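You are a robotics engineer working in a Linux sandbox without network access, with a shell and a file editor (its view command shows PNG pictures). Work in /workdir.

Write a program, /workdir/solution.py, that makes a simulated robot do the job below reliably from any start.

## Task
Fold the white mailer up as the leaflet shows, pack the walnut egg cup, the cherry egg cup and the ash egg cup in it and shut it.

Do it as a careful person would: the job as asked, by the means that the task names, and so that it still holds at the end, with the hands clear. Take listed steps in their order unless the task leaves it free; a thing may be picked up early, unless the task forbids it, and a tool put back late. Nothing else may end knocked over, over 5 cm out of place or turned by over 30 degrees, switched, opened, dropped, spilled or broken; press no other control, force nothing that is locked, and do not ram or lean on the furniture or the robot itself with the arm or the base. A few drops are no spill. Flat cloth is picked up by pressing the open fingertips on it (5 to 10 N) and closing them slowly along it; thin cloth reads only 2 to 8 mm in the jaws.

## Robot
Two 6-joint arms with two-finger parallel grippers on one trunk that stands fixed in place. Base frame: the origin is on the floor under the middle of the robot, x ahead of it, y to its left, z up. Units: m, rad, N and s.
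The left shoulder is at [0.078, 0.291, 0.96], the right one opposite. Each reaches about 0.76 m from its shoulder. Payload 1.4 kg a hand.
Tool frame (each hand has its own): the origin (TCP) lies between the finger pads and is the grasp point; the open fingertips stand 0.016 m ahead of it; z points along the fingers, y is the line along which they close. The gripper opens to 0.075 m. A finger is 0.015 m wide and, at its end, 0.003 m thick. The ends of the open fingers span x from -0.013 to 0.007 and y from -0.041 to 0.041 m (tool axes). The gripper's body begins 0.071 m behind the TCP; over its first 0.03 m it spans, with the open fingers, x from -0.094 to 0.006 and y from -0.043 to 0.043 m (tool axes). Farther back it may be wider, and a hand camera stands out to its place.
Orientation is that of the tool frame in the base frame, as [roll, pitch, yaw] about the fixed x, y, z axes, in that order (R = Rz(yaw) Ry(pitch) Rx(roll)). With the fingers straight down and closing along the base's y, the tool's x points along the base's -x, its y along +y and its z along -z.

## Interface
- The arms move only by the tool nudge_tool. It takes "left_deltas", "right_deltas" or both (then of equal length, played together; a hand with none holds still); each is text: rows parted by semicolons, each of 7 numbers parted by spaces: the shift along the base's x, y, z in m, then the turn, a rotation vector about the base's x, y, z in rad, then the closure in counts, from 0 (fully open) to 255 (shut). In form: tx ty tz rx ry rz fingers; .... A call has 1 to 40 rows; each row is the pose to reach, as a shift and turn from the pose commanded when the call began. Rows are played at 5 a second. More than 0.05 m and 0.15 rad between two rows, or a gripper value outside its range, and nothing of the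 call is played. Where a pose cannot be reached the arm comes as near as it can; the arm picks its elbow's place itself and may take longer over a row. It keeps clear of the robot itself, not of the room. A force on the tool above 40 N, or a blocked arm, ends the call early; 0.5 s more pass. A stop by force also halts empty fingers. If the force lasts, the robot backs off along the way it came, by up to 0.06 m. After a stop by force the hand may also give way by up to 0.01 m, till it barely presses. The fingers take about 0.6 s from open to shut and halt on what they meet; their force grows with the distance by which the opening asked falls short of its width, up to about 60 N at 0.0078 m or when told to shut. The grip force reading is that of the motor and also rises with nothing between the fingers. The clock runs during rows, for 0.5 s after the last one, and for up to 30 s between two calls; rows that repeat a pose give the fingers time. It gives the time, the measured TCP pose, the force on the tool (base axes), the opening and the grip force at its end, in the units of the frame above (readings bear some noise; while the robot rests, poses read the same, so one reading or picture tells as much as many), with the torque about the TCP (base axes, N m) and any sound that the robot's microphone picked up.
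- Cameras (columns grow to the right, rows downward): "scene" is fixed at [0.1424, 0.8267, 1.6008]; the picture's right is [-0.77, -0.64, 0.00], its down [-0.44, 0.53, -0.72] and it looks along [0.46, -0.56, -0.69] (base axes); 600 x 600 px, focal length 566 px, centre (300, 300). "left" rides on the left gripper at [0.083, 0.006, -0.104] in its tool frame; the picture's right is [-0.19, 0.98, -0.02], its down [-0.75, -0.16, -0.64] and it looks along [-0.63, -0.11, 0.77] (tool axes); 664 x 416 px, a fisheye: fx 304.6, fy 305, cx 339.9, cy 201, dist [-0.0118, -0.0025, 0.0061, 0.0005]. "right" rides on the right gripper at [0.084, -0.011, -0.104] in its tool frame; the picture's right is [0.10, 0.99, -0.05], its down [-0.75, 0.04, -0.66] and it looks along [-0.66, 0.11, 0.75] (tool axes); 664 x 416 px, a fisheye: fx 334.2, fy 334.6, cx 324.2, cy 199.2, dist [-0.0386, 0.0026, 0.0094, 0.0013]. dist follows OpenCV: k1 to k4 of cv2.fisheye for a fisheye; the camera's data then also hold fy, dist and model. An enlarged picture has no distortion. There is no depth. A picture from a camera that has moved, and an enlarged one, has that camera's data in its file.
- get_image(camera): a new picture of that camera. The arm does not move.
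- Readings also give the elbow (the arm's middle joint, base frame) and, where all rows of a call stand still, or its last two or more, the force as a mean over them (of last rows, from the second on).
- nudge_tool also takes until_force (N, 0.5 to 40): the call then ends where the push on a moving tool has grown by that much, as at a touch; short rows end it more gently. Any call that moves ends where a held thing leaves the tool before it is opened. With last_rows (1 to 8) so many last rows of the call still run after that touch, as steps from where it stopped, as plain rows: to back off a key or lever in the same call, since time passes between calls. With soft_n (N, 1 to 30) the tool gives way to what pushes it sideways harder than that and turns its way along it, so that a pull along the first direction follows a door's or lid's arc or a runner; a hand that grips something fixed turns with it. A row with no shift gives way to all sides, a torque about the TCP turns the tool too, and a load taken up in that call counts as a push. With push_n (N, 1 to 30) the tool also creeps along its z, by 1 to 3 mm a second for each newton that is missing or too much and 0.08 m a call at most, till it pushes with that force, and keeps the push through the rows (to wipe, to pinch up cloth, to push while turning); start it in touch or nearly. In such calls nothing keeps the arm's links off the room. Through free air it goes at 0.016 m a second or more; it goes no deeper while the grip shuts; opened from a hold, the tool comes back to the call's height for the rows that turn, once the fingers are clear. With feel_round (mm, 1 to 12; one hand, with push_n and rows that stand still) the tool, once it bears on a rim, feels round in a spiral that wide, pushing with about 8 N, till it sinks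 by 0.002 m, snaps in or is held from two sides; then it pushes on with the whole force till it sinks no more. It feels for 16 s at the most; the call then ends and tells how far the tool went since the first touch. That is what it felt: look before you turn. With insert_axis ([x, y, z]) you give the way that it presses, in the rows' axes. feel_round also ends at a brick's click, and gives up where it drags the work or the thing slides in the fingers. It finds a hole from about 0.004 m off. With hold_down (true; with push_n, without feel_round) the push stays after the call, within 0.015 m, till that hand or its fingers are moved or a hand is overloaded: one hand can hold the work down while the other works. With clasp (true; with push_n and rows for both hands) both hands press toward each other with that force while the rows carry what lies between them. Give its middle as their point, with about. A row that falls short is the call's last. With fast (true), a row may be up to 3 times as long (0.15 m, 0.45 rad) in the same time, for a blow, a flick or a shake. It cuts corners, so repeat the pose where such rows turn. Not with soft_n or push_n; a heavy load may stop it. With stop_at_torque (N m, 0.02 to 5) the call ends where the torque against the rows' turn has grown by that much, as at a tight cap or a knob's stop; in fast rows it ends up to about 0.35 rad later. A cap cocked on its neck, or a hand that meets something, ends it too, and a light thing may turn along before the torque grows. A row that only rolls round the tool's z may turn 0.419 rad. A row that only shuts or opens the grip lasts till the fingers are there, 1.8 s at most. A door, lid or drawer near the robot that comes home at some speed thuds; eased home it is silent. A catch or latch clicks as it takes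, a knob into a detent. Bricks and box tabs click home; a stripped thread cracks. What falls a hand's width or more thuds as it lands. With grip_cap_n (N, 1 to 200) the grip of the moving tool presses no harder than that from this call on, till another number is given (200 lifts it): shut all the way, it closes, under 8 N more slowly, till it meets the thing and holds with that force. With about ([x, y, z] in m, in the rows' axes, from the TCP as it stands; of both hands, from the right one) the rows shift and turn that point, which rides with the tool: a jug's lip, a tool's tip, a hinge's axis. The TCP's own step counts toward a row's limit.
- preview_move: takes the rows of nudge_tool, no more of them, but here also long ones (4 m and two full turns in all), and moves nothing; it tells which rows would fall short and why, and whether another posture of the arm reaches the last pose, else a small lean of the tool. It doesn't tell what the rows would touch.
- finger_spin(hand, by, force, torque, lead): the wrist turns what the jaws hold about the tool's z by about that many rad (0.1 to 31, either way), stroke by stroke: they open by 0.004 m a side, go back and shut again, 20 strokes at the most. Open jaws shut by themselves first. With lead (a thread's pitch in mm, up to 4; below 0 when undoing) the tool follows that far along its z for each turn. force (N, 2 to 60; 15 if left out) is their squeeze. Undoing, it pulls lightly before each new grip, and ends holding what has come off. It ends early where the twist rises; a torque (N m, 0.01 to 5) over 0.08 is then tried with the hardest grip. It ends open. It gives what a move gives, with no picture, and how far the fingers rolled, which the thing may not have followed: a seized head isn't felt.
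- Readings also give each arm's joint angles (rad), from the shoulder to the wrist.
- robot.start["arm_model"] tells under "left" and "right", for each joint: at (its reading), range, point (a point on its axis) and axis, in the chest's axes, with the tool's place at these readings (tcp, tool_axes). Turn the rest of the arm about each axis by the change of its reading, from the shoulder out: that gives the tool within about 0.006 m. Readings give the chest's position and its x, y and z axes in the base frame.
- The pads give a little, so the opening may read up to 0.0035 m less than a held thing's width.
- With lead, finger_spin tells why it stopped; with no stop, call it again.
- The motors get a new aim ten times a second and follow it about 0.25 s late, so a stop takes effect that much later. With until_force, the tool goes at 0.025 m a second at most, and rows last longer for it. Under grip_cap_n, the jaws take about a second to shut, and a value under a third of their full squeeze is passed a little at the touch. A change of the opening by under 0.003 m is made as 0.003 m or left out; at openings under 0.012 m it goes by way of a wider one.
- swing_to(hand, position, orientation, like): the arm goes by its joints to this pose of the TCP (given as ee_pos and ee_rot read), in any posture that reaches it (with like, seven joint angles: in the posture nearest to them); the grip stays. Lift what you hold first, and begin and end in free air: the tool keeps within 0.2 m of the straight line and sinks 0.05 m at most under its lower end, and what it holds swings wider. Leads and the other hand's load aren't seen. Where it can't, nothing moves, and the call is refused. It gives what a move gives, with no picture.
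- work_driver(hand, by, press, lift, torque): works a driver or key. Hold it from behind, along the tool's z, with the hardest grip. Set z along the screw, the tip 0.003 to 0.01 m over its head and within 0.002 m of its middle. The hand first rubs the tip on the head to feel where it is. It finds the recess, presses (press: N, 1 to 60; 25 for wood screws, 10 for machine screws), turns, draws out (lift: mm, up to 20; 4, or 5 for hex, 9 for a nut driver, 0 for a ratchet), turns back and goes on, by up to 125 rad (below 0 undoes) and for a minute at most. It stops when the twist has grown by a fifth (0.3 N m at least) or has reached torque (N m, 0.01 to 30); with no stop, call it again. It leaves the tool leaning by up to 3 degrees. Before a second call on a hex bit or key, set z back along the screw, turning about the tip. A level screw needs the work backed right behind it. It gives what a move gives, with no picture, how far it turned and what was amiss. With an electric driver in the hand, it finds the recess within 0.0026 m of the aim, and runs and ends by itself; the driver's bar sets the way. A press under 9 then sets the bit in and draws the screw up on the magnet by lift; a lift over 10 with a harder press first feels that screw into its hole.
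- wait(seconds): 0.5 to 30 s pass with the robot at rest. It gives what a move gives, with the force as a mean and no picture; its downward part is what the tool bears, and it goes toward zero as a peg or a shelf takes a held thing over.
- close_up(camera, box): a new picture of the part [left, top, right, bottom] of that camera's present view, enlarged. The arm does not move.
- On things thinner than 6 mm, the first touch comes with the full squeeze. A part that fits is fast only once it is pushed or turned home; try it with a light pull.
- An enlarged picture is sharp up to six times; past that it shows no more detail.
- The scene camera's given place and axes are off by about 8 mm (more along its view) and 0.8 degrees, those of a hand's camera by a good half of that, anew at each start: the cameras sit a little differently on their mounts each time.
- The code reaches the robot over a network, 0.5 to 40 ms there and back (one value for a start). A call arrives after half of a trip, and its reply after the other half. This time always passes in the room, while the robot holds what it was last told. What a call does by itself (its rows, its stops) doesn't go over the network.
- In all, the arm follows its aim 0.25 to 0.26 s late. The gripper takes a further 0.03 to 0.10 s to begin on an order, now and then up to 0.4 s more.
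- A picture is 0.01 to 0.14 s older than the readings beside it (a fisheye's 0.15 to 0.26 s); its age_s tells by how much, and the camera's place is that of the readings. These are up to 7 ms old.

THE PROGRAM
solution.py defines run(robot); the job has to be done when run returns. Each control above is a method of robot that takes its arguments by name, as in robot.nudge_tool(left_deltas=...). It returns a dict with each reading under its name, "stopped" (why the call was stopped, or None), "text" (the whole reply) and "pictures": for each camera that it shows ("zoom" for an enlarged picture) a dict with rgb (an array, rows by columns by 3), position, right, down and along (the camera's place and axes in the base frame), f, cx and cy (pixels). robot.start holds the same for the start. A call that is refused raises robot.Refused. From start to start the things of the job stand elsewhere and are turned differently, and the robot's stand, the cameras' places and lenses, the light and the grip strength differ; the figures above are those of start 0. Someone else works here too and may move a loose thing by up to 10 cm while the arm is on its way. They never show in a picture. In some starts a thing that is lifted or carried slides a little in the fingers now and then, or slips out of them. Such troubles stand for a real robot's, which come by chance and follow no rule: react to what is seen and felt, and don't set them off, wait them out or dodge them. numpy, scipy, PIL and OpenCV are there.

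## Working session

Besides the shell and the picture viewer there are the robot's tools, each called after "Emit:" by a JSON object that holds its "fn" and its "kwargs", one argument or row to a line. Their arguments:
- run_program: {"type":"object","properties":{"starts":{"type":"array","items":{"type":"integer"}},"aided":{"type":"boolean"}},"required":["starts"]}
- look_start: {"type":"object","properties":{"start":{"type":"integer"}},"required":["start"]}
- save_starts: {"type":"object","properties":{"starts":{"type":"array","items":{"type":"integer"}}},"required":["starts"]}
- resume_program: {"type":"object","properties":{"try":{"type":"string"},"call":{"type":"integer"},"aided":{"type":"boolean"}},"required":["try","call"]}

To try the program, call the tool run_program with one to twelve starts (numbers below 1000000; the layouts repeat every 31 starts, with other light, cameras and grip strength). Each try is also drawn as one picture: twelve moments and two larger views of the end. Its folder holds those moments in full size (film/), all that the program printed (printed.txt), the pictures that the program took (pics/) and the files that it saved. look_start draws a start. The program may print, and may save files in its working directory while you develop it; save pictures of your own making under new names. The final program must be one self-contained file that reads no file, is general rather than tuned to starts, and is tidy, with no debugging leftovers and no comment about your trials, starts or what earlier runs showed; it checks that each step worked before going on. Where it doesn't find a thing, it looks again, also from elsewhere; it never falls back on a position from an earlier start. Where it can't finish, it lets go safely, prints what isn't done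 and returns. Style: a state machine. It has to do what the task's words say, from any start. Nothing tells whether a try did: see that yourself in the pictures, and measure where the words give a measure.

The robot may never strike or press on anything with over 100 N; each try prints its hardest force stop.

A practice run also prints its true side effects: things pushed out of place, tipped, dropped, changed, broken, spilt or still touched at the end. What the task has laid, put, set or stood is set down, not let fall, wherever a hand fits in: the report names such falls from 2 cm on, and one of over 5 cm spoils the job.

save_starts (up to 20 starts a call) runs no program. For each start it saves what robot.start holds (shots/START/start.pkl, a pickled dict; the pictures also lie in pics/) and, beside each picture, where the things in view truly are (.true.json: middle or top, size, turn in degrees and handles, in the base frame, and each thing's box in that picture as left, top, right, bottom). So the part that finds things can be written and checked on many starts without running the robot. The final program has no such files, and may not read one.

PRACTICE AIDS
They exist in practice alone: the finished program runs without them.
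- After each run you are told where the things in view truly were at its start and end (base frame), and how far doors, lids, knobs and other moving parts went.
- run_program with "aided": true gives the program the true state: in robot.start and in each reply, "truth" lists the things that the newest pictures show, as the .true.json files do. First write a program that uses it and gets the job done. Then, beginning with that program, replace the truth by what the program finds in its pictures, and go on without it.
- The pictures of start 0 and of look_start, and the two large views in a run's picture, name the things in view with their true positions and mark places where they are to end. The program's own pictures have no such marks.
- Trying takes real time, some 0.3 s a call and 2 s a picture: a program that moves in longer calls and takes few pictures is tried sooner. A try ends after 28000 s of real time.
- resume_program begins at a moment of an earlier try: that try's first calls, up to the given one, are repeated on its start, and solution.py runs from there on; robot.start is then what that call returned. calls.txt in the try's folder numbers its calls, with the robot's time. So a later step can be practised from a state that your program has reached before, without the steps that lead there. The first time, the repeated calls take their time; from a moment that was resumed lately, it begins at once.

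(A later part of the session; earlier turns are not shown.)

```bash
cd /workdir && wc -l src/*.py && cat src/10_geom.py src/20_chain.py src/30_mailer.py
```

```text
   92 src/10_geom.py
  131 src/20_chain.py
  160 src/30_mailer.py
  273 src/40_view.py
  117 src/45_bench.py
  316 src/50_rig.py
  248 src/60_hands.py
  134 src/65_moves.py
   68 src/68_tasks.py
   44 src/70_job.py
 1583 total
import copy
import functools
import itertools
from collections import namedtuple

import cv2
import numpy as np
from scipy import ndimage, signal
from scipy.optimize import least_squares
from scipy.spatial.transform import Rotation

# ---------------------------------------------------------------- geometry

X, Y, Z = np.eye(3)
SIDES = ("left", "right")
OTHER = {"left": "right", "right": "left"}
SIGN = {"left": -1, "right": 1}


def unit(v):
    v = np.asarray(v, float)
    return v / np.maximum(np.linalg.norm(v, axis=-1, keepdims=True), 1e-12)


def rotvec(v):
    angle = np.sqrt(v[0] ** 2 + v[1] ** 2 + v[2] ** 2)
    if angle < 1e-12:
        return np.eye(3)
    x, y, z = np.asarray(v) / angle
    k = np.array([[0, -z, y], [z, 0, -x], [-y, x, 0]])
    return np.eye(3) + np.sin(angle) * k + (1 - np.cos(angle)) * k @ k


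def turn(axis, degrees):
    return rotvec(np.asarray(axis, float) * np.radians(degrees))


def logrot(r):
    v = np.array([r[2, 1] - r[1, 2], r[0, 2] - r[2, 0], r[1, 0] - r[0, 1]]) / 2
    sine, cosine = np.sqrt(v @ v), (r[0, 0] + r[1, 1] + r[2, 2] - 1) / 2
    if cosine < -0.95:
        return Rotation.from_matrix(r).as_rotvec()
    return v * np.arctan2(sine, cosine) / sine if sine > 1e-12 else v


def pose(p=(0, 0, 0), r=np.eye(3)):
    t = np.eye(4)
    t[:3, :3], t[:3, 3] = r, p
    return t


def invert(t):
    return pose(-t[:3, 3] @ t[:3, :3], t[:3, :3].T)


def apply(t, points):
    return np.asarray(points, float) @ t[:3, :3].T + t[:3, 3]


def about(point, r):
    return pose(point - r @ point, r)


def twist(point, step):
    return shifted(about(point, rotvec(step[3:])), step[:3])


def lever(r, centre, point):
    """How a twist about centre, given in the axes r, moves a frame at point."""
    return np.block([[r, np.cross(r.T, point - centre).T], [np.zeros((3, 3)), r]])


def difference(a, b):
    """Shift and rotation vector that lead from pose b to pose a."""
    return np.r_[a[:3, 3] - b[:3, 3], logrot(a[:3, :3] @ b[:3, :3].T)]


def moved(t, step):
    return pose(t[:3, 3] + step[:3], rotvec(step[3:]) @ t[:3, :3])


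def shifted(t, shift):
    return pose(t[:3, 3] + shift, t[:3, :3])


def axes(z, x):
    """Tool axes with the fingers along z and the camera on the side of x."""
    z = unit(z)
    y = unit(np.cross(z, x))
    return np.column_stack([np.cross(y, z), y, z])


# ---------------------------------------------------------------- the arms' build

TIP, WRIST = np.array([0, 0, 16.0]), np.array([-44.5, 0, -166])
OPEN = 75.0
FINGER = 10.5
PLATFORM = 165, 900
SHOULDERS = np.array([[85, s * 291, z, 55] for s in (-1, 1) for z in (920, 980)])


def finger_skin():
    """Points on the outside of the shut fingers (tool frame)."""
    z = np.arange(-70, 16.1, 2)
    slant = np.interp(z, [-53, -47, -40, -30, 16], [-94, -70, -55, -45, -6])
    half = np.interp(z, [-57, -35, -12, 16], [26, 17, 7, 1.8])
    return np.vstack([np.column_stack([6 + k * (slant - 6), s * half, z]) for k in (0, 0.33, 0.67, 1) for s in (-1, 1)])


FINGER_SKIN = finger_skin()


def hand_balls(gap):
    """Balls (x, y, z, radius; tool frame) that cover a hand whose jaws stand gap apart."""
    balls = [(-44.5, 0, z, 32) for z in (-110, -135, -160, -185)]
    balls += [(x, y, -83, 14) for x in (-84, -57, -30, -4) for y in (-32, 0, 32)]
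    balls += [(-84, 0, -102, 16), (85, 0, -120, 20)] + [(x, 0, -122, 11) for x in (0, 20, 40, 60)]
    for x, z, r in ((4, 14, 2), (-5, 14, 2), (4, 8, 2), (-10, 8, 2), (3, 2, 3), (-14, 2, 3), (3, -4, 3), (-19, -4, 3),
                    (2, -12, 4), (-11, -12, 4), (-24, -12, 4), (0, -24, 6.5), (-16, -24, 6.5), (-31, -24, 6.5),
                    (-3, -40, 10), (-22, -40, 10), (-42, -40, 10),
                    (-6, -60, 13), (-32, -60, 13), (-58, -58, 13), (-82, -63, 13)):
        balls += [(x, s * (gap / 2 + r - 0.5), z, r) for s in (-1, 1)]
    return np.array(balls, float)


def ball_gap(a, b):
    square = (a[:, :3] ** 2).sum(1)[:, None] + (b[:, :3] ** 2).sum(1) - 2 * a[:, :3] @ b[:, :3].T
    return float((np.sqrt(np.maximum(square, 0)) - a[:, None, 3] - b[:, 3]).min(initial=999))


class Chain:
    """One arm's kinematics in the base frame."""
    JOINTS = [0, 1, 3, 4, 5, 6]

    def __init__(self, start, side):
        model = start["arm_model"][side]
        chest = pose(np.array(start["chest position"]) * 1000, np.array(start["chest axes"]).T)
        self.at = np.array(model["at"])[self.JOINTS]
        self.limits = np.array(model["range"])[self.JOINTS]
        self.points = apply(chest, np.array(model["point"])[self.JOINTS] * 1000)
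        self.axes = unit(np.array(model["axis"])[self.JOINTS] @ chest[:3, :3].T)
        tool = Rotation.from_matrix(chest[:3, :3] @ np.array(model["tool_axes"]).T).as_matrix()
        self.tool = pose(apply(chest, np.array(model["tcp"]) * 1000), tool)

    def adjusted(self, errors):
        """This chain with its errors: rows of lasting and passing joint offsets, then a twist for each link."""
        chain = copy.deepcopy(self)
        chain.at = self.at - errors[0] - errors[1]
        bent = np.eye(4)
        for i in range(6):
            bent = bent @ twist(self.points[i], errors[2 + i])
            chain.points[i], chain.axes[i] = apply(bent, self.points[i]), bent[:3, :3] @ self.axes[i]
        chain.tool = bent @ twist(self.tool[:3, 3], errors[8]) @ self.tool
        return chain

    def sensitivity(self, q):
        """How each of those errors moves the tool."""
        tool, jacobian, points = self.forward(q)
        blocks, r = [jacobian, jacobian], np.eye(3)
        for i in range(6):
            blocks.append(lever(r, points[i], tool[:3, 3]))
            r = r @ rotvec(self.axes[i] * (q[i] - self.at[i]))
        return np.hstack(blocks + [lever(r, tool[:3, 3], tool[:3, 3])])

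    def forward(self, q):
        """The tool's pose, the Jacobian and a point on each joint's axis."""
        r, p = np.eye(3), np.zeros(3)
        points, lines = np.empty((6, 3)), np.empty((6, 3))
        for i in range(6):
            points[i], lines[i] = r @ self.points[i] + p, r @ self.axes[i]
            r = r @ rotvec(self.axes[i] * (q[i] - self.at[i]))
            p = points[i] - r @ self.points[i]
        tool = pose(p, r) @ self.tool
        arm = tool[:3, 3] - points
        swing = lines[:, [1, 2, 0]] * arm[:, [2, 0, 1]] - lines[:, [2, 0, 1]] * arm[:, [1, 2, 0]]
        return tool, np.vstack([swing.T, lines.T]), points

    def guess(self, goal):
        """Rough joint angles for a tool pose, in closed form."""
        wrist, fingers = apply(goal, WRIST) - self.points[0], goal[:3, 2]
        radial = unit(wrist * [1, 1, 0])
        across = np.cross(Z, radial)
        link = unit(fingers - (fingers @ across) * across)
        shoulder = self.points[1] - self.points[0]
        reach = wrist - 74 * link - np.hypot(*shoulder[:2]) * radial - shoulder[2] * Z
        upper, lower, far = *np.linalg.norm(np.diff(self.points[1:4], axis=0), axis=1), np.linalg.norm(reach)
        lift = np.arctan2(reach @ radial, reach[2]) - np.arccos(min((upper ** 2 + far ** 2 - lower ** 2) / (2 * upper * far), 1))
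        elbow = 0.24 + np.arccos(np.clip((far ** 2 - upper ** 2 - lower ** 2) / (2 * upper * lower), -1, 1))
        pitch = np.arctan2(link @ radial, link[2]) % (2 * np.pi) - lift - elbow
        under, sign = np.cross(across, link), np.sign(self.axes[0, 2])
        return np.array([sign * np.arctan2(radial[1], radial[0]), lift, elbow, pitch, np.arccos(sign * fingers @ across),
                         -sign * np.arctan2(goal[:3, 1] @ under, goal[:3, 0] @ under)])

    def inverse(self, goal, q, margin=0.0):
        """Joint angles near q for a tool pose, and by how much they miss it."""
        weight = np.array([1, 1, 1, 200, 200, 200])
        for _ in range(30):
            tool, jacobian, _ = self.forward(q)
            error = difference(goal, tool) * weight
            if error @ error < 0.003:
                break
            jacobian = jacobian * weight[:, None]
            step = np.linalg.solve(jacobian.T @ jacobian + 50 * np.eye(6), jacobian.T @ error)
            step *= min(1, 0.4 / np.abs(step).max())
            before, q = q, np.clip(q + step, self.limits[:, 0] + margin, self.limits[:, 1] - margin)
            if np.abs(q - before).max() < 1e-5:
                break
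        return q, float(np.sqrt(error @ error))

    def balls(self, q, gap):
        """Balls that cover the hand and the arm."""
        tool, jacobian, p = self.forward(q)
        hand = hand_balls(gap)
        hand[:, :3] = apply(tool, hand[:, :3])
        wrist = apply(tool, WRIST)
        out = unit(p[4] - wrist)
        bend = p[2] + 60 * rotvec(-1.33 * jacobian[3:, 2]) @ unit(p[3] - p[2])
        rest = [[*(p[1] + s * (p[2] - p[1])), 42] for s in np.linspace(0.2, 1, 6)]
        rest += [[*(bend + s * (p[3] - bend)), 37] for s in np.linspace(0, 0.86, 7)]
        rest += [[*p[3], 43], [*(wrist + 66 * out), 41], [*((wrist + p[3]) / 2 + 45 * out), 36]]
        return np.vstack([hand, rest])


# ---------------------------------------------------------------- the mailer's cut
# Mailer frame: origin on the table under the floor's middle, x to the right, y toward the lid, z up.

CARD = 1.5
HALF_WIDTH, HALF_DEPTH, WALL = 90.7, 58.6, 53.5


def arc(centre, radius, start, end):
    return [(centre[0] + radius * np.cos(a), centre[1] + radius * np.sin(a))
            for a in np.radians(np.linspace(start, end, 5))]


def mirrored(half):
    return half + [(-x, y) for x, y in half[::-1]]


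class Panel:
    """A stiff piece of the blank, hinged on its parent at a crease through `at`; `out` points away from it."""

    def __init__(self, parent, at, out, outline):
        self.parent = parent
        self.at, self.out = np.array([*at, CARD / 2]), np.array([*out, 0.0])
        self.axis = np.cross(self.out, Z)
        self.outline = np.array(outline, float)


def cut_panels():
    w, d, top = HALF_WIDTH, HALF_DEPTH, HALF_DEPTH + WALL
    notch = arc((0, -112.6), 10.8, 0, 80)
    panels = {
        "floor": Panel(None, (0, 0), (1, 0), mirrored([(w, -d), (w, d)])),
        "front": Panel("floor", (0, -d), (0, -1), mirrored([(88.4, -d), (88.4, -112.6)] + notch)),
        "back": Panel("floor", (0, d), (0, 1), mirrored([(88.4, d), (88.4, top)])),
        "lid": Panel("back", (0, top), (0, 1), mirrored([(82.4, top), (82.4, 225.8)])),
        "tuck": Panel("lid", (0, 225.8), (0, 1), mirrored([(79, 225.8)] + arc((57, 253), 22, 0, 90))),
    }
    ear = np.array([(88.4, 60.7), (139, 60.7), (143, 64.7), (143, 94.8), (118, 108.6), (88.4, 111)])
    inner = [(149.5, 56.2), (202.3, 53.3), (202.3, -53.3), (149.5, -56.2)]
    wing = [(82.4, 114), (92.5, 116.5), (103.6, 124.2), (110.4, 131.7), (128.6, 162.3), (128.6, 206), (82.4, 222)]
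    for side, s in SIGN.items():
        for name, parent, at, outline in (
                ("front ear", "front", (88.4, -85), ear * (1, -1)),
                ("back ear", "back", (88.4, 85), ear),
                ("outer", "floor", (w, 0), [(w, -59), (144.9, -59), (144.9, 59), (w, 59)]),
                ("top", side + " outer", (144.9, 0), [(144.9, -56), (149.5, -56), (149.5, 56), (144.9, 56)]),
                ("inner", side + " top", (149.5, 0), inner),
                ("wing", "lid", (82.4, 170), wing)):
            panels[f"{side} {name}"] = Panel(parent, (s * at[0], at[1]), (s, 0), np.array(outline) * (s, 1))
    return panels


PANELS = cut_panels()
NAMES = list(PANELS)
SLOTS = [np.array([(84.5, 18.5), (88, 18.5), (88, 43.2), (84.5, 43.2)]) * (a, b) for a in (-1, 1) for b in (-1, 1)]
MAP_SCALE, MAP_ORIGIN, MAP_SIZE = 4, np.array([220, 130]), 1760


def panel_map():
    """The flat blank as a picture of panel numbers (-1: no card)."""
    picture = np.full((MAP_SIZE, MAP_SIZE), -1, np.int16)
    for number, outline in [*enumerate(p.outline for p in PANELS.values()), *((-1, slot) for slot in SLOTS)]:
        cv2.fillPoly(picture, [np.round((outline + MAP_ORIGIN) * MAP_SCALE).astype(np.int32)], number)
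    return picture


PANEL_MAP = panel_map()
PANEL_DISTANCE = np.array([ndimage.distance_transform_edt(PANEL_MAP[::MAP_SCALE, ::MAP_SCALE] != number)
                           for number in range(len(NAMES))], np.float32)
BLANK_DISTANCE = PANEL_DISTANCE.min(0)


def panel_at(points):
    cell = np.clip((points[..., :2] + MAP_ORIGIN) * MAP_SCALE + 0.5, 0, MAP_SIZE - 1).astype(int)
    return PANEL_MAP[cell[..., 1], cell[..., 0]]


def edge_samples():
    """Points along all outlines: panel number, place, outward normal, and whether the card is cut there."""
    rows = []
    for number, outline in [*enumerate(p.outline for p in PANELS.values()), *((0, slot) for slot in SLOTS)]:
        for a, b in zip(outline, np.roll(outline, -1, 0)):
            count = int(np.linalg.norm(b - a) / 3.4)
            out = unit([b[1] - a[1], a[0] - b[0]])
            out *= -1 if panel_at((a + b) / 2 + 0.7 * out) == number else 1
            rows += [(number, *(a + (b - a) * (k + 0.5) / count), CARD / 2, *out, 0) for k in range(count)]
    rows = np.array(rows)
    return rows[:, 0].astype(int), rows[:, 1:4], rows[:, 4:], panel_at(rows[:, 1:4] + 0.7 * rows[:, 4:]) < 0


EDGE_PANEL, EDGE_POINT, EDGE_OUT, EDGE_CUT = edge_samples()


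def carried_by(hinge):
    """Which panels move with a crease."""
    def hangs(name):
        return name is not None and (name == hinge or hangs(PANELS[name].parent))
    return np.array([hangs(name) for name in NAMES])


CARRIED = {name: carried_by(name) for name in NAMES}


def place(placed, panel, points):
    return np.einsum("nij,nj->ni", placed[panel, :3, :3], points) + placed[panel, :3, 3]


class Mailer:
    """Where the mailer lies and how far each crease is folded (degrees)."""

    def __init__(self, frame, angles=None):
        self.frame, self.placed = frame, None
        self.angles = dict.fromkeys(NAMES[1:], 0.0) | (angles or {})

    def folded(self, angles):
        return Mailer(self.frame, self.angles | angles)

    def rolled(self, side, degrees):
        """The mailer with one side lifted off the table."""
        return Mailer(self.frame @ about(-100.0 * SIGN[side] * X, turn(Y, -SIGN[side] * degrees)), self.angles)

    def yaw(self):
        return np.degrees(np.arctan2(self.frame[1, 0], self.frame[0, 0]))

    def placements(self):
        """For each panel, the transform from the flat blank into the base frame."""
        if self.placed is None:
            placed = {"floor": self.frame}
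            for name in NAMES[1:]:
                panel = PANELS[name]
                placed[name] = placed[panel.parent] @ about(panel.at, turn(panel.axis, self.angles[name]))
            self.placed = np.array(list(placed.values()))
        return self.placed

    def placement(self, name):
        return self.placements()[NAMES.index(name)]

    def gap(self, balls, touching=()):
        """How far balls stay from the card; the fingers may meet the floor and the panels named."""
        placed = self.placements()
        local = (balls[:, :3] - placed[:, None, :3, 3]) @ placed[:, :3, :3]
        cell = np.clip(local[..., :2] + MAP_ORIGIN, 0, len(PANEL_DISTANCE[0]) - 1)
        column, row = np.round(cell).astype(int).transpose(2, 0, 1)
        beside = PANEL_DISTANCE[np.arange(len(NAMES))[:, None], row, column] + np.abs(local[..., :2] + MAP_ORIGIN - cell).max(-1)
        allowed = np.array([name in touching or self.lies(name) for name in NAMES])[:, None] & (balls[:, 3] < FINGER)
        return float(np.where(allowed, 999, np.hypot(beside, local[..., 2]) - balls[:, 3] - 1).min())

    def lies(self, name):
        return name == "floor" or self.angles[name] < 8 and self.lies(PANELS[name].parent)


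def cast(placed, eye, rays):
    """Distance along each ray to each panel (inf where it misses)."""
    turns, origins = placed[:, :3, :3], placed[:, :3, 3]
    start = np.einsum("pij,pi->pj", turns, eye - origins)[:, None]
    way = rays @ turns
    reach = (CARD / 2 - start[..., 2]) / np.where(np.abs(way[..., 2]) < 1e-6, 1e-6, way[..., 2])
    hit = panel_at(start + reach[..., None] * way) == np.arange(len(placed))[:, None]
    return np.where(hit & (reach > 0), reach, np.inf)
```

```bash
cd /workdir && cat src/45_bench.py src/50_rig.py
```

```text
# ---------------------------------------------------------------- the table top

CUP_HEIGHT, CUP_GRIP = 42.0, 33.0
CUP_BALLS = np.array([[0, 0, 16, 19], [0, 0, 36, 23]])
CELL, CORNER = 5.0, np.array([100.0, -750.0])
CELLS = np.mgrid[0:180, 0:300].transpose(1, 2, 0) * CELL + CORNER


def level(points, height):
    return np.concatenate([points[..., :2], np.full(points.shape[:-1] + (1,), height)], -1)


def find_blank(view, heights):
    """The frame in which the flat blank's outline best fits a view."""
    best, pick = (-1, None), EDGE_CUT & (panel_at(EDGE_POINT + 6 * EDGE_OUT) < 0)
    for height in heights:
        points = level(CELLS, height)
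        pale = cv2.GaussianBlur(np.log(view.sample(view.pale, view.project(points)) + 40), (0, 0), 1.2)
        fall = -np.dstack(np.gradient(pale))
        fall *= view.shows(points)[..., None] / (np.linalg.norm(fall, axis=2, keepdims=True) + 0.03)
        fall = np.pad(fall, ((60, 60), (60, 60), (0, 0))).astype(np.float32)
        for yaw in range(0, 360, 3):
            pattern = np.zeros((121, 121, 2), np.float32)
            cell = np.round(EDGE_POINT[pick] @ turn(Z, yaw).T / CELL).astype(int) + 60
            np.add.at(pattern, (cell[:, 0], cell[:, 1]), (EDGE_OUT[pick] @ turn(Z, yaw).T)[:, :2])
            _, score, _, (column, row) = cv2.minMaxLoc(cv2.matchTemplate(fall, pattern, cv2.TM_CCORR))
            if score / pick.sum() > best[0]:
                best = score / pick.sum(), pose(points[row, column], turn(Z, yaw))
    return best


def from_card(frame, points):
    """How far points on the table are from the flat blank."""
    local = apply(invert(frame), level(points, frame[2, 3]))[..., :2] + MAP_ORIGIN
    cell = np.clip(local, 0, len(BLANK_DISTANCE) - 1)
    return BLANK_DISTANCE[cell[..., 1].astype(int), cell[..., 0].astype(int)] + np.linalg.norm(local - cell, axis=-1)


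class Bench:
    """The table top as some views show it round the flat blank: its near edge and what stands on it."""

    def __init__(self, views, frame):
        self.height = frame[2, 3]
        self.point, self.inward = self.find_edge(views, frame)
        points = level(CELLS, self.height)
        away, inside = from_card(frame, points), self.depth(points) > 15
        bare, seen = np.zeros((2, *away.shape))
        for view in views:
            shown = view.shows(points) & (unit(view.camera[:3, 3] - points)[..., 2] > 0.4)
            rgb = np.log(view.sample(cv2.GaussianBlur(view.rgb, (0, 0), 1), view.project(points)) + 8)
            around, card = shown & inside & (away > 10) & (away < 90), shown & (away == 0)
            if around.sum() > 200 and card.sum() > 100:
                tint = rgb[..., :2] - rgb[..., 2:]
                wood, white = np.median(tint[around], 0), np.median(tint[card], 0)
                bare += shown & ((tint - white) @ (wood - white) > 0.62 * (wood - white) @ (wood - white))
                seen += shown
        taken = ndimage.binary_opening((bare < 0.3 * seen) & inside & (away > 12), iterations=2)
        parts, count = ndimage.label(taken)
        self.taken = (np.bincount(parts.ravel()) * CELL ** 2 > 6000)[parts] & taken
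        self.free = ndimage.distance_transform_edt(~self.taken) * CELL

    def find_edge(self, views, frame):
        xs, ys = np.arange(150, 600, 1.5), np.arange(-450, 650, 6.0)
        points = level(np.dstack(np.meshgrid(xs, ys, indexing="ij")), self.height)
        steps, off_card = np.zeros(points.shape[:2]), from_card(frame, points) > 12
        for view in views:
            bright = np.log(view.sample(view.rgb[..., 0], view.project(points)) + 10)
            outer, inner, farther = (np.roll(bright, k, 0) for k in (2, -2, -24))
            step = np.clip(inner - outer, -0.12, 0.12) - np.clip(farther - inner - 0.12, 0, 0.12)
            steps += step * (view.shows(points) & off_card & np.roll(off_card, -24, 0))
        best = -np.inf, None, None
        for slope in np.arange(-0.35, 0.35, 0.004):
            rows = np.arange(len(xs) - 30)[:, None] + np.round(slope * ys / 1.5).astype(int)
            score = (steps[np.clip(rows, 0, len(xs) - 1), np.arange(len(ys))] * (rows > 2) * (rows < len(xs) - 25)).sum(1)
            score[xs[:-30] + slope * frame[1, 3] > frame[0, 3] - 30] = -np.inf
            if score.max() > best[0]:
                best = score.max(), np.array([xs[score.argmax()], 0, self.height]), unit([1, -slope, 0])
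        return best[1:]

    def depth(self, points):
        """How far points lie behind the near edge."""
        return (points[..., :2] - self.point[:2]) @ self.inward[:2]

    def clearance(self, points):
        cell = np.clip(np.round((points[..., :2] - CORNER) / CELL), 0, np.array(self.free.shape) - 1).astype(int)
        return self.free[cell[..., 0], cell[..., 1]]

    def gap(self, balls):
        """How far balls stay from the things on the table, which are taken to be tall."""
        return (np.hypot(self.clearance(balls), np.maximum(balls[:, 2] - self.height - 275, 0)) - balls[:, 3]).min()


def find_cups(views, bench, low, high):
    """Upright cups between two corners, found by their round rims: (clearness, foot), the clearest first."""
    cell = 1.25
    points = level(np.mgrid[low[0]:high[0]:cell, low[1]:high[1]:cell].transpose(1, 2, 0), bench.height + CUP_HEIGHT)
    offset = cell * (np.arange(-19, 20)[:, None] + 1j * np.arange(-19, 20))
    rings = [np.exp(-((abs(offset) - radius) / 2.2) ** 4) for radius in (17, 18.5, 20)]
    total, seen = np.zeros(points.shape[:2]), np.zeros(points.shape[:2])
    for view in views:
        coarse = points[::4, ::4]
        shown = view.shows(coarse) & (unit(view.camera[:3, 3] - coarse)[..., 2] > 0.45)
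        shown = cv2.resize(shown.astype(np.float32), points.shape[1::-1])
        rgb = np.log(view.sample(view.soft, view.project(points)) + 15)
        dx, dy = (ndimage.gaussian_filter(rgb, (0.8, 0.8, 0), order) for order in ((1, 0, 0), (0, 1, 0)))
        grain = ((dx + 1j * dy) ** 2).sum(2)
        grain *= shown / (abs(grain) + 0.003)
        scores = [signal.fftconvolve(grain, ring * np.exp(-2j * np.angle(offset)) / ring.sum(), "same").real for ring in rings]
        weight = np.clip(2 * cv2.blur(shown, (33, 33)) - 1, 0, 1)
        total += weight * ndimage.maximum_filter(np.max(scores, 0), 7 if len(views) > 1 else 1)
        seen += weight
    score = cv2.GaussianBlur(total / np.maximum(seen, 0.8), (0, 0), 1)
    score *= (bench.depth(points) > 0) & (bench.clearance(points) > 0)
    peaks = np.argwhere((score == ndimage.maximum_filter(score, 45)) & (score > 0.15))
    return sorted(((score[i, j], points[i, j] - CUP_HEIGHT * Z) for i, j in peaks), key=lambda cup: -cup[0])


# ---------------------------------------------------------------- the robot

class Trouble(Exception):
    """A step did not work out."""


Way = namedtuple("Way", "pose gap force pace", defaults=(0.0, (0, 0, 0), 8.0))


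class Belief:
    """A Kalman filter over the arms' errors, the scene camera's error and the mailer's place (x, y, z, yaw)."""
    PARTS = {"left": slice(0, 54), "right": slice(54, 108), "scene": slice(108, 114), "mailer": slice(114, 118)}
    PASSING = np.array([0.004, 0.002, 0.002, 0.004, 0.004, 0.004])

    def __init__(self):
        def twists(shift, angle):
            return [shift] * 3 + [angle] * 3
        arm = [0.044] * 6 + list(self.PASSING) + twists(5.5, 0.011) + twists(1.1, 0.005) * 5 + twists(1.5, 0.006)
        self.mean = np.zeros(118)
        self.cover = np.diag(np.square(arm * 2 + twists(18, 0.014) + [60, 60, 60, 0.06]))

    def __getitem__(self, part):
        return self.mean[self.PARTS[part]]

    def frame(self):
        return pose(self["mailer"][:3], rotvec(Z * self["mailer"][3]))

    def put(self, frame):
        self["mailer"][:] = [*frame[:3, 3], np.arctan2(frame[1, 0], frame[0, 0])]

    def loosen(self, shift, degrees):
        part = self.PARTS["mailer"]
        self.cover[part, part] += np.diag([shift, shift, 0, np.radians(degrees)]) ** 2

    def travelled(self, side, distance):
        """An arm's passing errors are forgotten as its joints move."""
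        index = self.PARTS[side].start + np.arange(6, 12)
        kept = np.exp(-distance / 0.3)
        self.mean[index] *= kept
        self.cover[index] *= kept
        self.cover[:, index] *= kept
        self.cover[index, index] += (1 - kept ** 2) * self.PASSING ** 2

    def expect(self, camera, sensitivity, pivot, held=False):
        """How the state moves a camera against the mailer, and the spread of that motion."""
        model = np.zeros((6, len(self.mean)))
        model[:, self.PARTS[camera]] = sensitivity
        model[:, self.PARTS["mailer"]] = -lever(np.eye(3), self["mailer"][:3], pivot)[:, [0, 1, 2, 5]]
        rocking = lever(np.eye(3), self["mailer"][:3], pivot) * [0.5, 0.5, 0.5, 0.004, 0.004, 0.002]
        rocking[:, 2:5] *= 4 if held else 1
        return model, model @ self.cover @ model.T + rocking @ rocking.T

    def update(self, model, spread, step, cover):
        gain = self.cover @ model.T @ np.linalg.inv(spread)
        self.mean += gain @ step
        self.cover -= gain @ (spread - cover) @ gain.T
        self.cover = (self.cover + self.cover.T) / 2


class Arm:
    """One arm's readings, its last command and its calibrated kinematics."""
    STIFFNESS = np.array([80, 80, 80, 10, 10, 10]) * 1000.0
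    FRICTION = np.array([0.0025, 0.0055, 0.004, 0.0035, 0.004, 0.004])

    def __init__(self, start, side):
        self.side = side
        self.nominal = self.chain = Chain(start, side)
        self.take(start)
        self.mount = invert(self.read) @ View(start["pictures"][side]).given
        self.sent, self.aim, self.seen_at = self.read, self.q, self.q
        self.sag, self.drag, self.push = np.zeros(6), np.zeros(6), np.zeros(3)
        self.gap, self.lost, self.laden = OPEN, False, False

    def take(self, reply):
        turned = Rotation.from_euler("xyz", reply[self.side + "_ee_rot"]).as_matrix()
        self.read = pose(np.array(reply[self.side + "_ee_pos"]) * 1000, turned)
        self.joints = list(reply[self.side + "_joint angles"])
        self.q = np.array(self.joints)[Chain.JOINTS]
        self.opening = reply[self.side + "_opening"] * 1000
        self.force = np.array(reply[self.side + "_contact_force"])

    def lose_track(self, pushing):
        """A call was cut short: the command is guessed from where the arm stands."""
        self.aim, self.push, self.lost = self.q, self.push * pushing, True
        self.sent = self.nominal.forward(self.q + self.give(self.q, self.push))[0]

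    def tool(self):
        return self.chain.forward(self.q)[0]

    def aimed(self):
        return self.chain.forward(self.aim)[0]

    def astray(self):
        return np.linalg.norm(apply(self.tool(), TIP) - apply(self.aimed(), TIP))

    def balls(self, q=None, gap=None):
        """Balls that cover the arm and a cup in its jaws."""
        q, gap = (self.q, self.opening) if q is None else (q, gap)
        balls = self.chain.balls(q, gap)
        return np.vstack([balls, CUP_BALLS + [*self.chain.forward(q)[0][:3, 3] - CUP_GRIP * Z, 0]]) if self.laden else balls

    def give(self, q, push):
        """How far the soft joints yield while the fingertips push with a force."""
        tool, jacobian, _ = self.chain.forward(q)
        return jacobian.T @ np.r_[push, np.cross(tool[:3, :3] @ TIP, push)] / self.STIFFNESS

    def rows(self, ways):
        """Joint angles, gap and fingertip force, five times a second, on straight lines through the ways."""
        rows, q, last, push = [], self.aim, self.aimed(), self.push
        for way in ways:
            step, more = difference(way.pose, last), np.array(way.force) - push
            size = np.linalg.norm(step[:3]) + 3 * np.linalg.norm(more)
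            count = int(np.ceil(max(size / way.pace, np.linalg.norm(step[3:]) / min(0.1, way.pace / 70), 1)))
            for k in range(1, count + 1):
                q, miss = self.chain.inverse(moved(last, step * k / count), q)
                if miss > 6:
                    raise Trouble(f"the {self.side} arm can't reach")
                rows.append((q, way.gap, push + more * k / count))
            last, push = way.pose, np.array(way.force, float)
        return rows

    def order(self, rows):
        """The rows as text, allowing for the joints' give, friction and sag."""
        lines, origin, last = [], self.sent, self.sent
        for q, self.gap, self.push in rows:
            load = self.give(q, self.push)
            self.drag = np.clip(self.drag + (q - self.aim) / 2, -self.FRICTION, self.FRICTION)
            self.aim = q
            step = difference(self.nominal.forward(np.clip(q + load + self.drag + self.sag, *self.chain.limits.T))[0], last)
            last = moved(last, step / max(1, np.linalg.norm(step[:3]) / 49, np.linalg.norm(step[3:]) / 0.145))
            step = difference(last, origin) * [0.001, 0.001, 0.001, 1, 1, 1]
            lines.append(" ".join(f"{v:.5f}" for v in step) + f" {int(round(255 * (1 - self.gap / OPEN)))}")
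        self.sent = last
        return ";".join(lines)


class Rig:
    """Moves the arms, takes pictures and keeps track of the mailer."""

    def __init__(self, robot):
        self.robot = robot
        self.arms = {side: Arm(robot.start, side) for side in SIDES}
        self.belief = Belief()
        self.mailer = None
        self.doubt = dict.fromkeys(NAMES[1:], 0.3)
        self.bench, self.cups = None, []
        self.heard = ""
        self.first_pictures = robot.start["pictures"]
        self.random = np.random.default_rng(1)
        self.holding = {}
        self.caution = 45.0

    def play(self, rows, **options):
        """Plays rows for one or both arms; tells whether they all ran."""
        count = max(map(len, rows.values()))
        for first in range(0, count, 40):
            orders = {side + "_deltas": self.arms[side].order((part + part[-1:] * count)[first:min(first + 40, count)])
                      for side, part in rows.items()}
            reply = self.note(self.robot.nudge_tool(**orders, **options))
            for side in rows:
                if reply["stopped"] or side + " hand out of reach" in reply["text"]:
                    self.arms[side].lose_track(pushing=not reply["stopped"])
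            if reply["stopped"] or "hand out of reach" in reply["text"]:
                return False
        return True

    def note(self, reply):
        self.heard += reply["text"]
        for arm in self.arms.values():
            arm.take(reply)
        return reply

    def regain_track(self, side):
        """In free air: commands an absolute pose, so that the arm's command is known again."""
        arm = self.arms[side]
        try:
            self.note(self.robot.swing_to(hand=side, position=list(arm.sent[:3, 3] / 1000), like=arm.joints,
                                          orientation=list(Rotation.from_matrix(arm.sent[:3, :3]).as_euler("xyz"))))
            arm.lost = False
        except self.robot.Refused:
            pass

    def move(self, side, *ways, **options):
        return self.play({side: self.arms[side].rows(ways)}, **options)

    def settle(self, side, within=1.2):
        """In free air: learns the arm's sag until it rests where it is aimed."""
        arm = self.arms[side]
        for _ in range(3):
            if arm.astray() < within:
                break
            arm.sag = np.clip(arm.sag + arm.aim - arm.q, -0.04, 0.04)
            self.play({side: [(arm.aim, arm.gap, arm.push)]})

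    def view(self, camera, picture=None):
        """A new picture, with the camera put where it is believed to be."""
        view = View(picture or self.robot.get_image(camera=camera)["pictures"][camera])
        if camera == "scene":
            where = moved(view.given, self.belief["scene"])
        else:
            arm = self.arms[camera]
            self.belief.travelled(camera, np.linalg.norm(arm.q - arm.seen_at))
            arm.seen_at = arm.q
            self.recalibrate()
            where = arm.tool() @ arm.mount
        view.put(where, np.vstack([self.cup_balls()] + [arm.balls() + [0, 0, 0, 0.6 * self.caution * (side != camera)]
                                                        for side, arm in self.arms.items()]))
        return view

    def recalibrate(self):
        for side, arm in self.arms.items():
            arm.chain = arm.nominal.adjusted(self.belief[side].reshape(9, 6))

    def fit(self, camera, view, slides=((0, 0), (12, 6), (45, 12))):
        """Finds the mailer in a view and learns from it; gives the fit, or None. It may have slid as slides say."""
        if camera == "scene":
            pivot, sensitivity = view.camera[:3, 3], np.eye(6)
        else:
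            arm = self.arms[camera]
            pivot, sensitivity = arm.tool()[:3, 3], arm.chain.sensitivity(arm.q)
        tries = []
        for slide in slides:
            belief = copy.deepcopy(self.belief)
            belief.loosen(*slide)
            model, spread = belief.expect(camera, sensitivity, pivot, bool(self.holding))
            fit = Fit(copy.copy(view), self.mailer, pivot, spread, self.doubt)
            if fit.solve():
                belief.update(model, spread, fit.step, fit.cover[:6, :6])
                tries.append((fit.evidence - 1.5 * slide[1], fit, belief))
                if fit.found.mean() > 0.8:
                    break
        if not tries:
            return None
        _, fit, self.belief = max(tries, key=lambda entry: entry[0])
        self.recalibrate()
        view.camera = self.belief.frame() @ invert(fit.mailer.frame) @ fit.view.camera
        self.mailer = Mailer(self.belief.frame(), fit.mailer.angles)
        self.doubt = dict(zip(NAMES[1:], np.maximum(np.degrees(np.sqrt(np.diag(fit.cover)[6:])), 0.3)))
        return fit

    def look(self, camera):
        return self.fit(camera, self.view(camera))

    def locate(self, camera):
        """Looks where the mailer is now that it has been touched."""
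        self.doubt = {name: np.hypot(doubt, 0.2 if self.mailer.lies(name) else 1.5) for name, doubt in self.doubt.items()}
        return self.fit(camera, self.view(camera), ((3, 1.5), (12, 6), (45, 12)))

    def expect(self, angles, doubt):
        self.mailer = self.mailer.folded(angles)
        self.doubt.update(dict.fromkeys(angles, doubt))

    def rests_at(self, frame, shift, degrees):
        """The mailer has been moved along the table to about this frame."""
        self.belief.put(pose([*frame[:2, 3], self.mailer.frame[2, 3]], frame[:3, :3]))
        self.belief.loosen(shift, degrees)
        self.mailer = Mailer(self.belief.frame(), self.mailer.angles)

    def elbow_room(self, balls):
        """How far an arm stays from the robot's platform."""
        return (np.linalg.norm(np.maximum(balls[:, [0, 2]] - PLATFORM, 0), axis=1) - balls[:, 3]).min()

    def room(self, balls):
        """How far an arm stays from the table, the robot's platform and the things around."""
        body = balls[balls[:, 3] > 9]
        gap = (body[:, 2] - body[:, 3]).min() - self.mailer.frame[2, 3]
        return min(gap, self.elbow_room(balls), self.bench.gap(balls) - self.caution, ball_gap(balls, self.cup_balls()))

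    def cup_balls(self):
        return np.reshape([CUP_BALLS + [*foot, 0] for foot in self.cups], (-1, 4))

    def route(self, side, goal, gap):
        """Rows through free air to the joint angles goal."""
        arm = self.arms[side]
        other = self.arms[OTHER[side]].balls()

        def clearance(q):
            balls = arm.balls(q, max(gap, arm.gap, arm.opening))
            return min(self.room(balls), (balls[:, 2] - balls[:, 3]).min() - self.mailer.frame[2, 3] - 5,
                       ball_gap(balls, other) - 8, self.mailer.gap(balls))

        def line(a, b):
            count = int(np.ceil(max(np.abs(b - a) @ [17, 15, 13, 9, 7, 5] / 1.4, np.abs(b - a).max() / 0.1, 1)))
            return [a + (b - a) * (k + 1) / count for k in range(count)]

        def lifted(q, height, outward):
            tool = arm.chain.forward(q)[0]
            return arm.chain.inverse(shifted(tool, [-0.2 * height, -SIGN[side] * outward, height]), q, 0.05)[0]

        need = min(22, clearance(arm.aim) - 2, clearance(goal) - 2)
        detours = sorted(itertools.product((0, 50, 110, 180), (0, 80, 180), repeat=2), key=sum)
        for a, b, c, d in detours:
            stops = [arm.aim, lifted(arm.aim, a, b), lifted(goal, c, d), goal]
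            path = [q for p, n in zip(stops, stops[1:]) if n is goal or np.abs(n - p).max() > 1e-3 for q in line(p, n)]
            if all(clearance(q) > need for q in path[2::4] + path):
                return [(q, gap, np.zeros(3)) for q in path]
        raise Trouble(f"no free way for the {side} arm")

    def travel(self, side, goal, gap):
        for _ in range(2):
            if self.play({side: self.route(side, goal, gap)}):
                if self.arms[side].lost or self.arms[side].astray() > 9:
                    self.regain_track(side)
                return
        raise Trouble(f"the {side} arm was stopped on its way")

    def posture(self, side, tool, margin=0.06):
        """Joint angles for a tool pose, well inside the arm's range, or None."""
        arm = self.arms[side]
        near = arm.nominal.guess(tool)
        if np.abs(near - np.clip(near, *arm.chain.limits.T)).max() > 0.2:
            return None
        q, miss = arm.chain.inverse(tool, near, margin)
        return q if miss < 0.5 and q[2] > 0.62 else None
```

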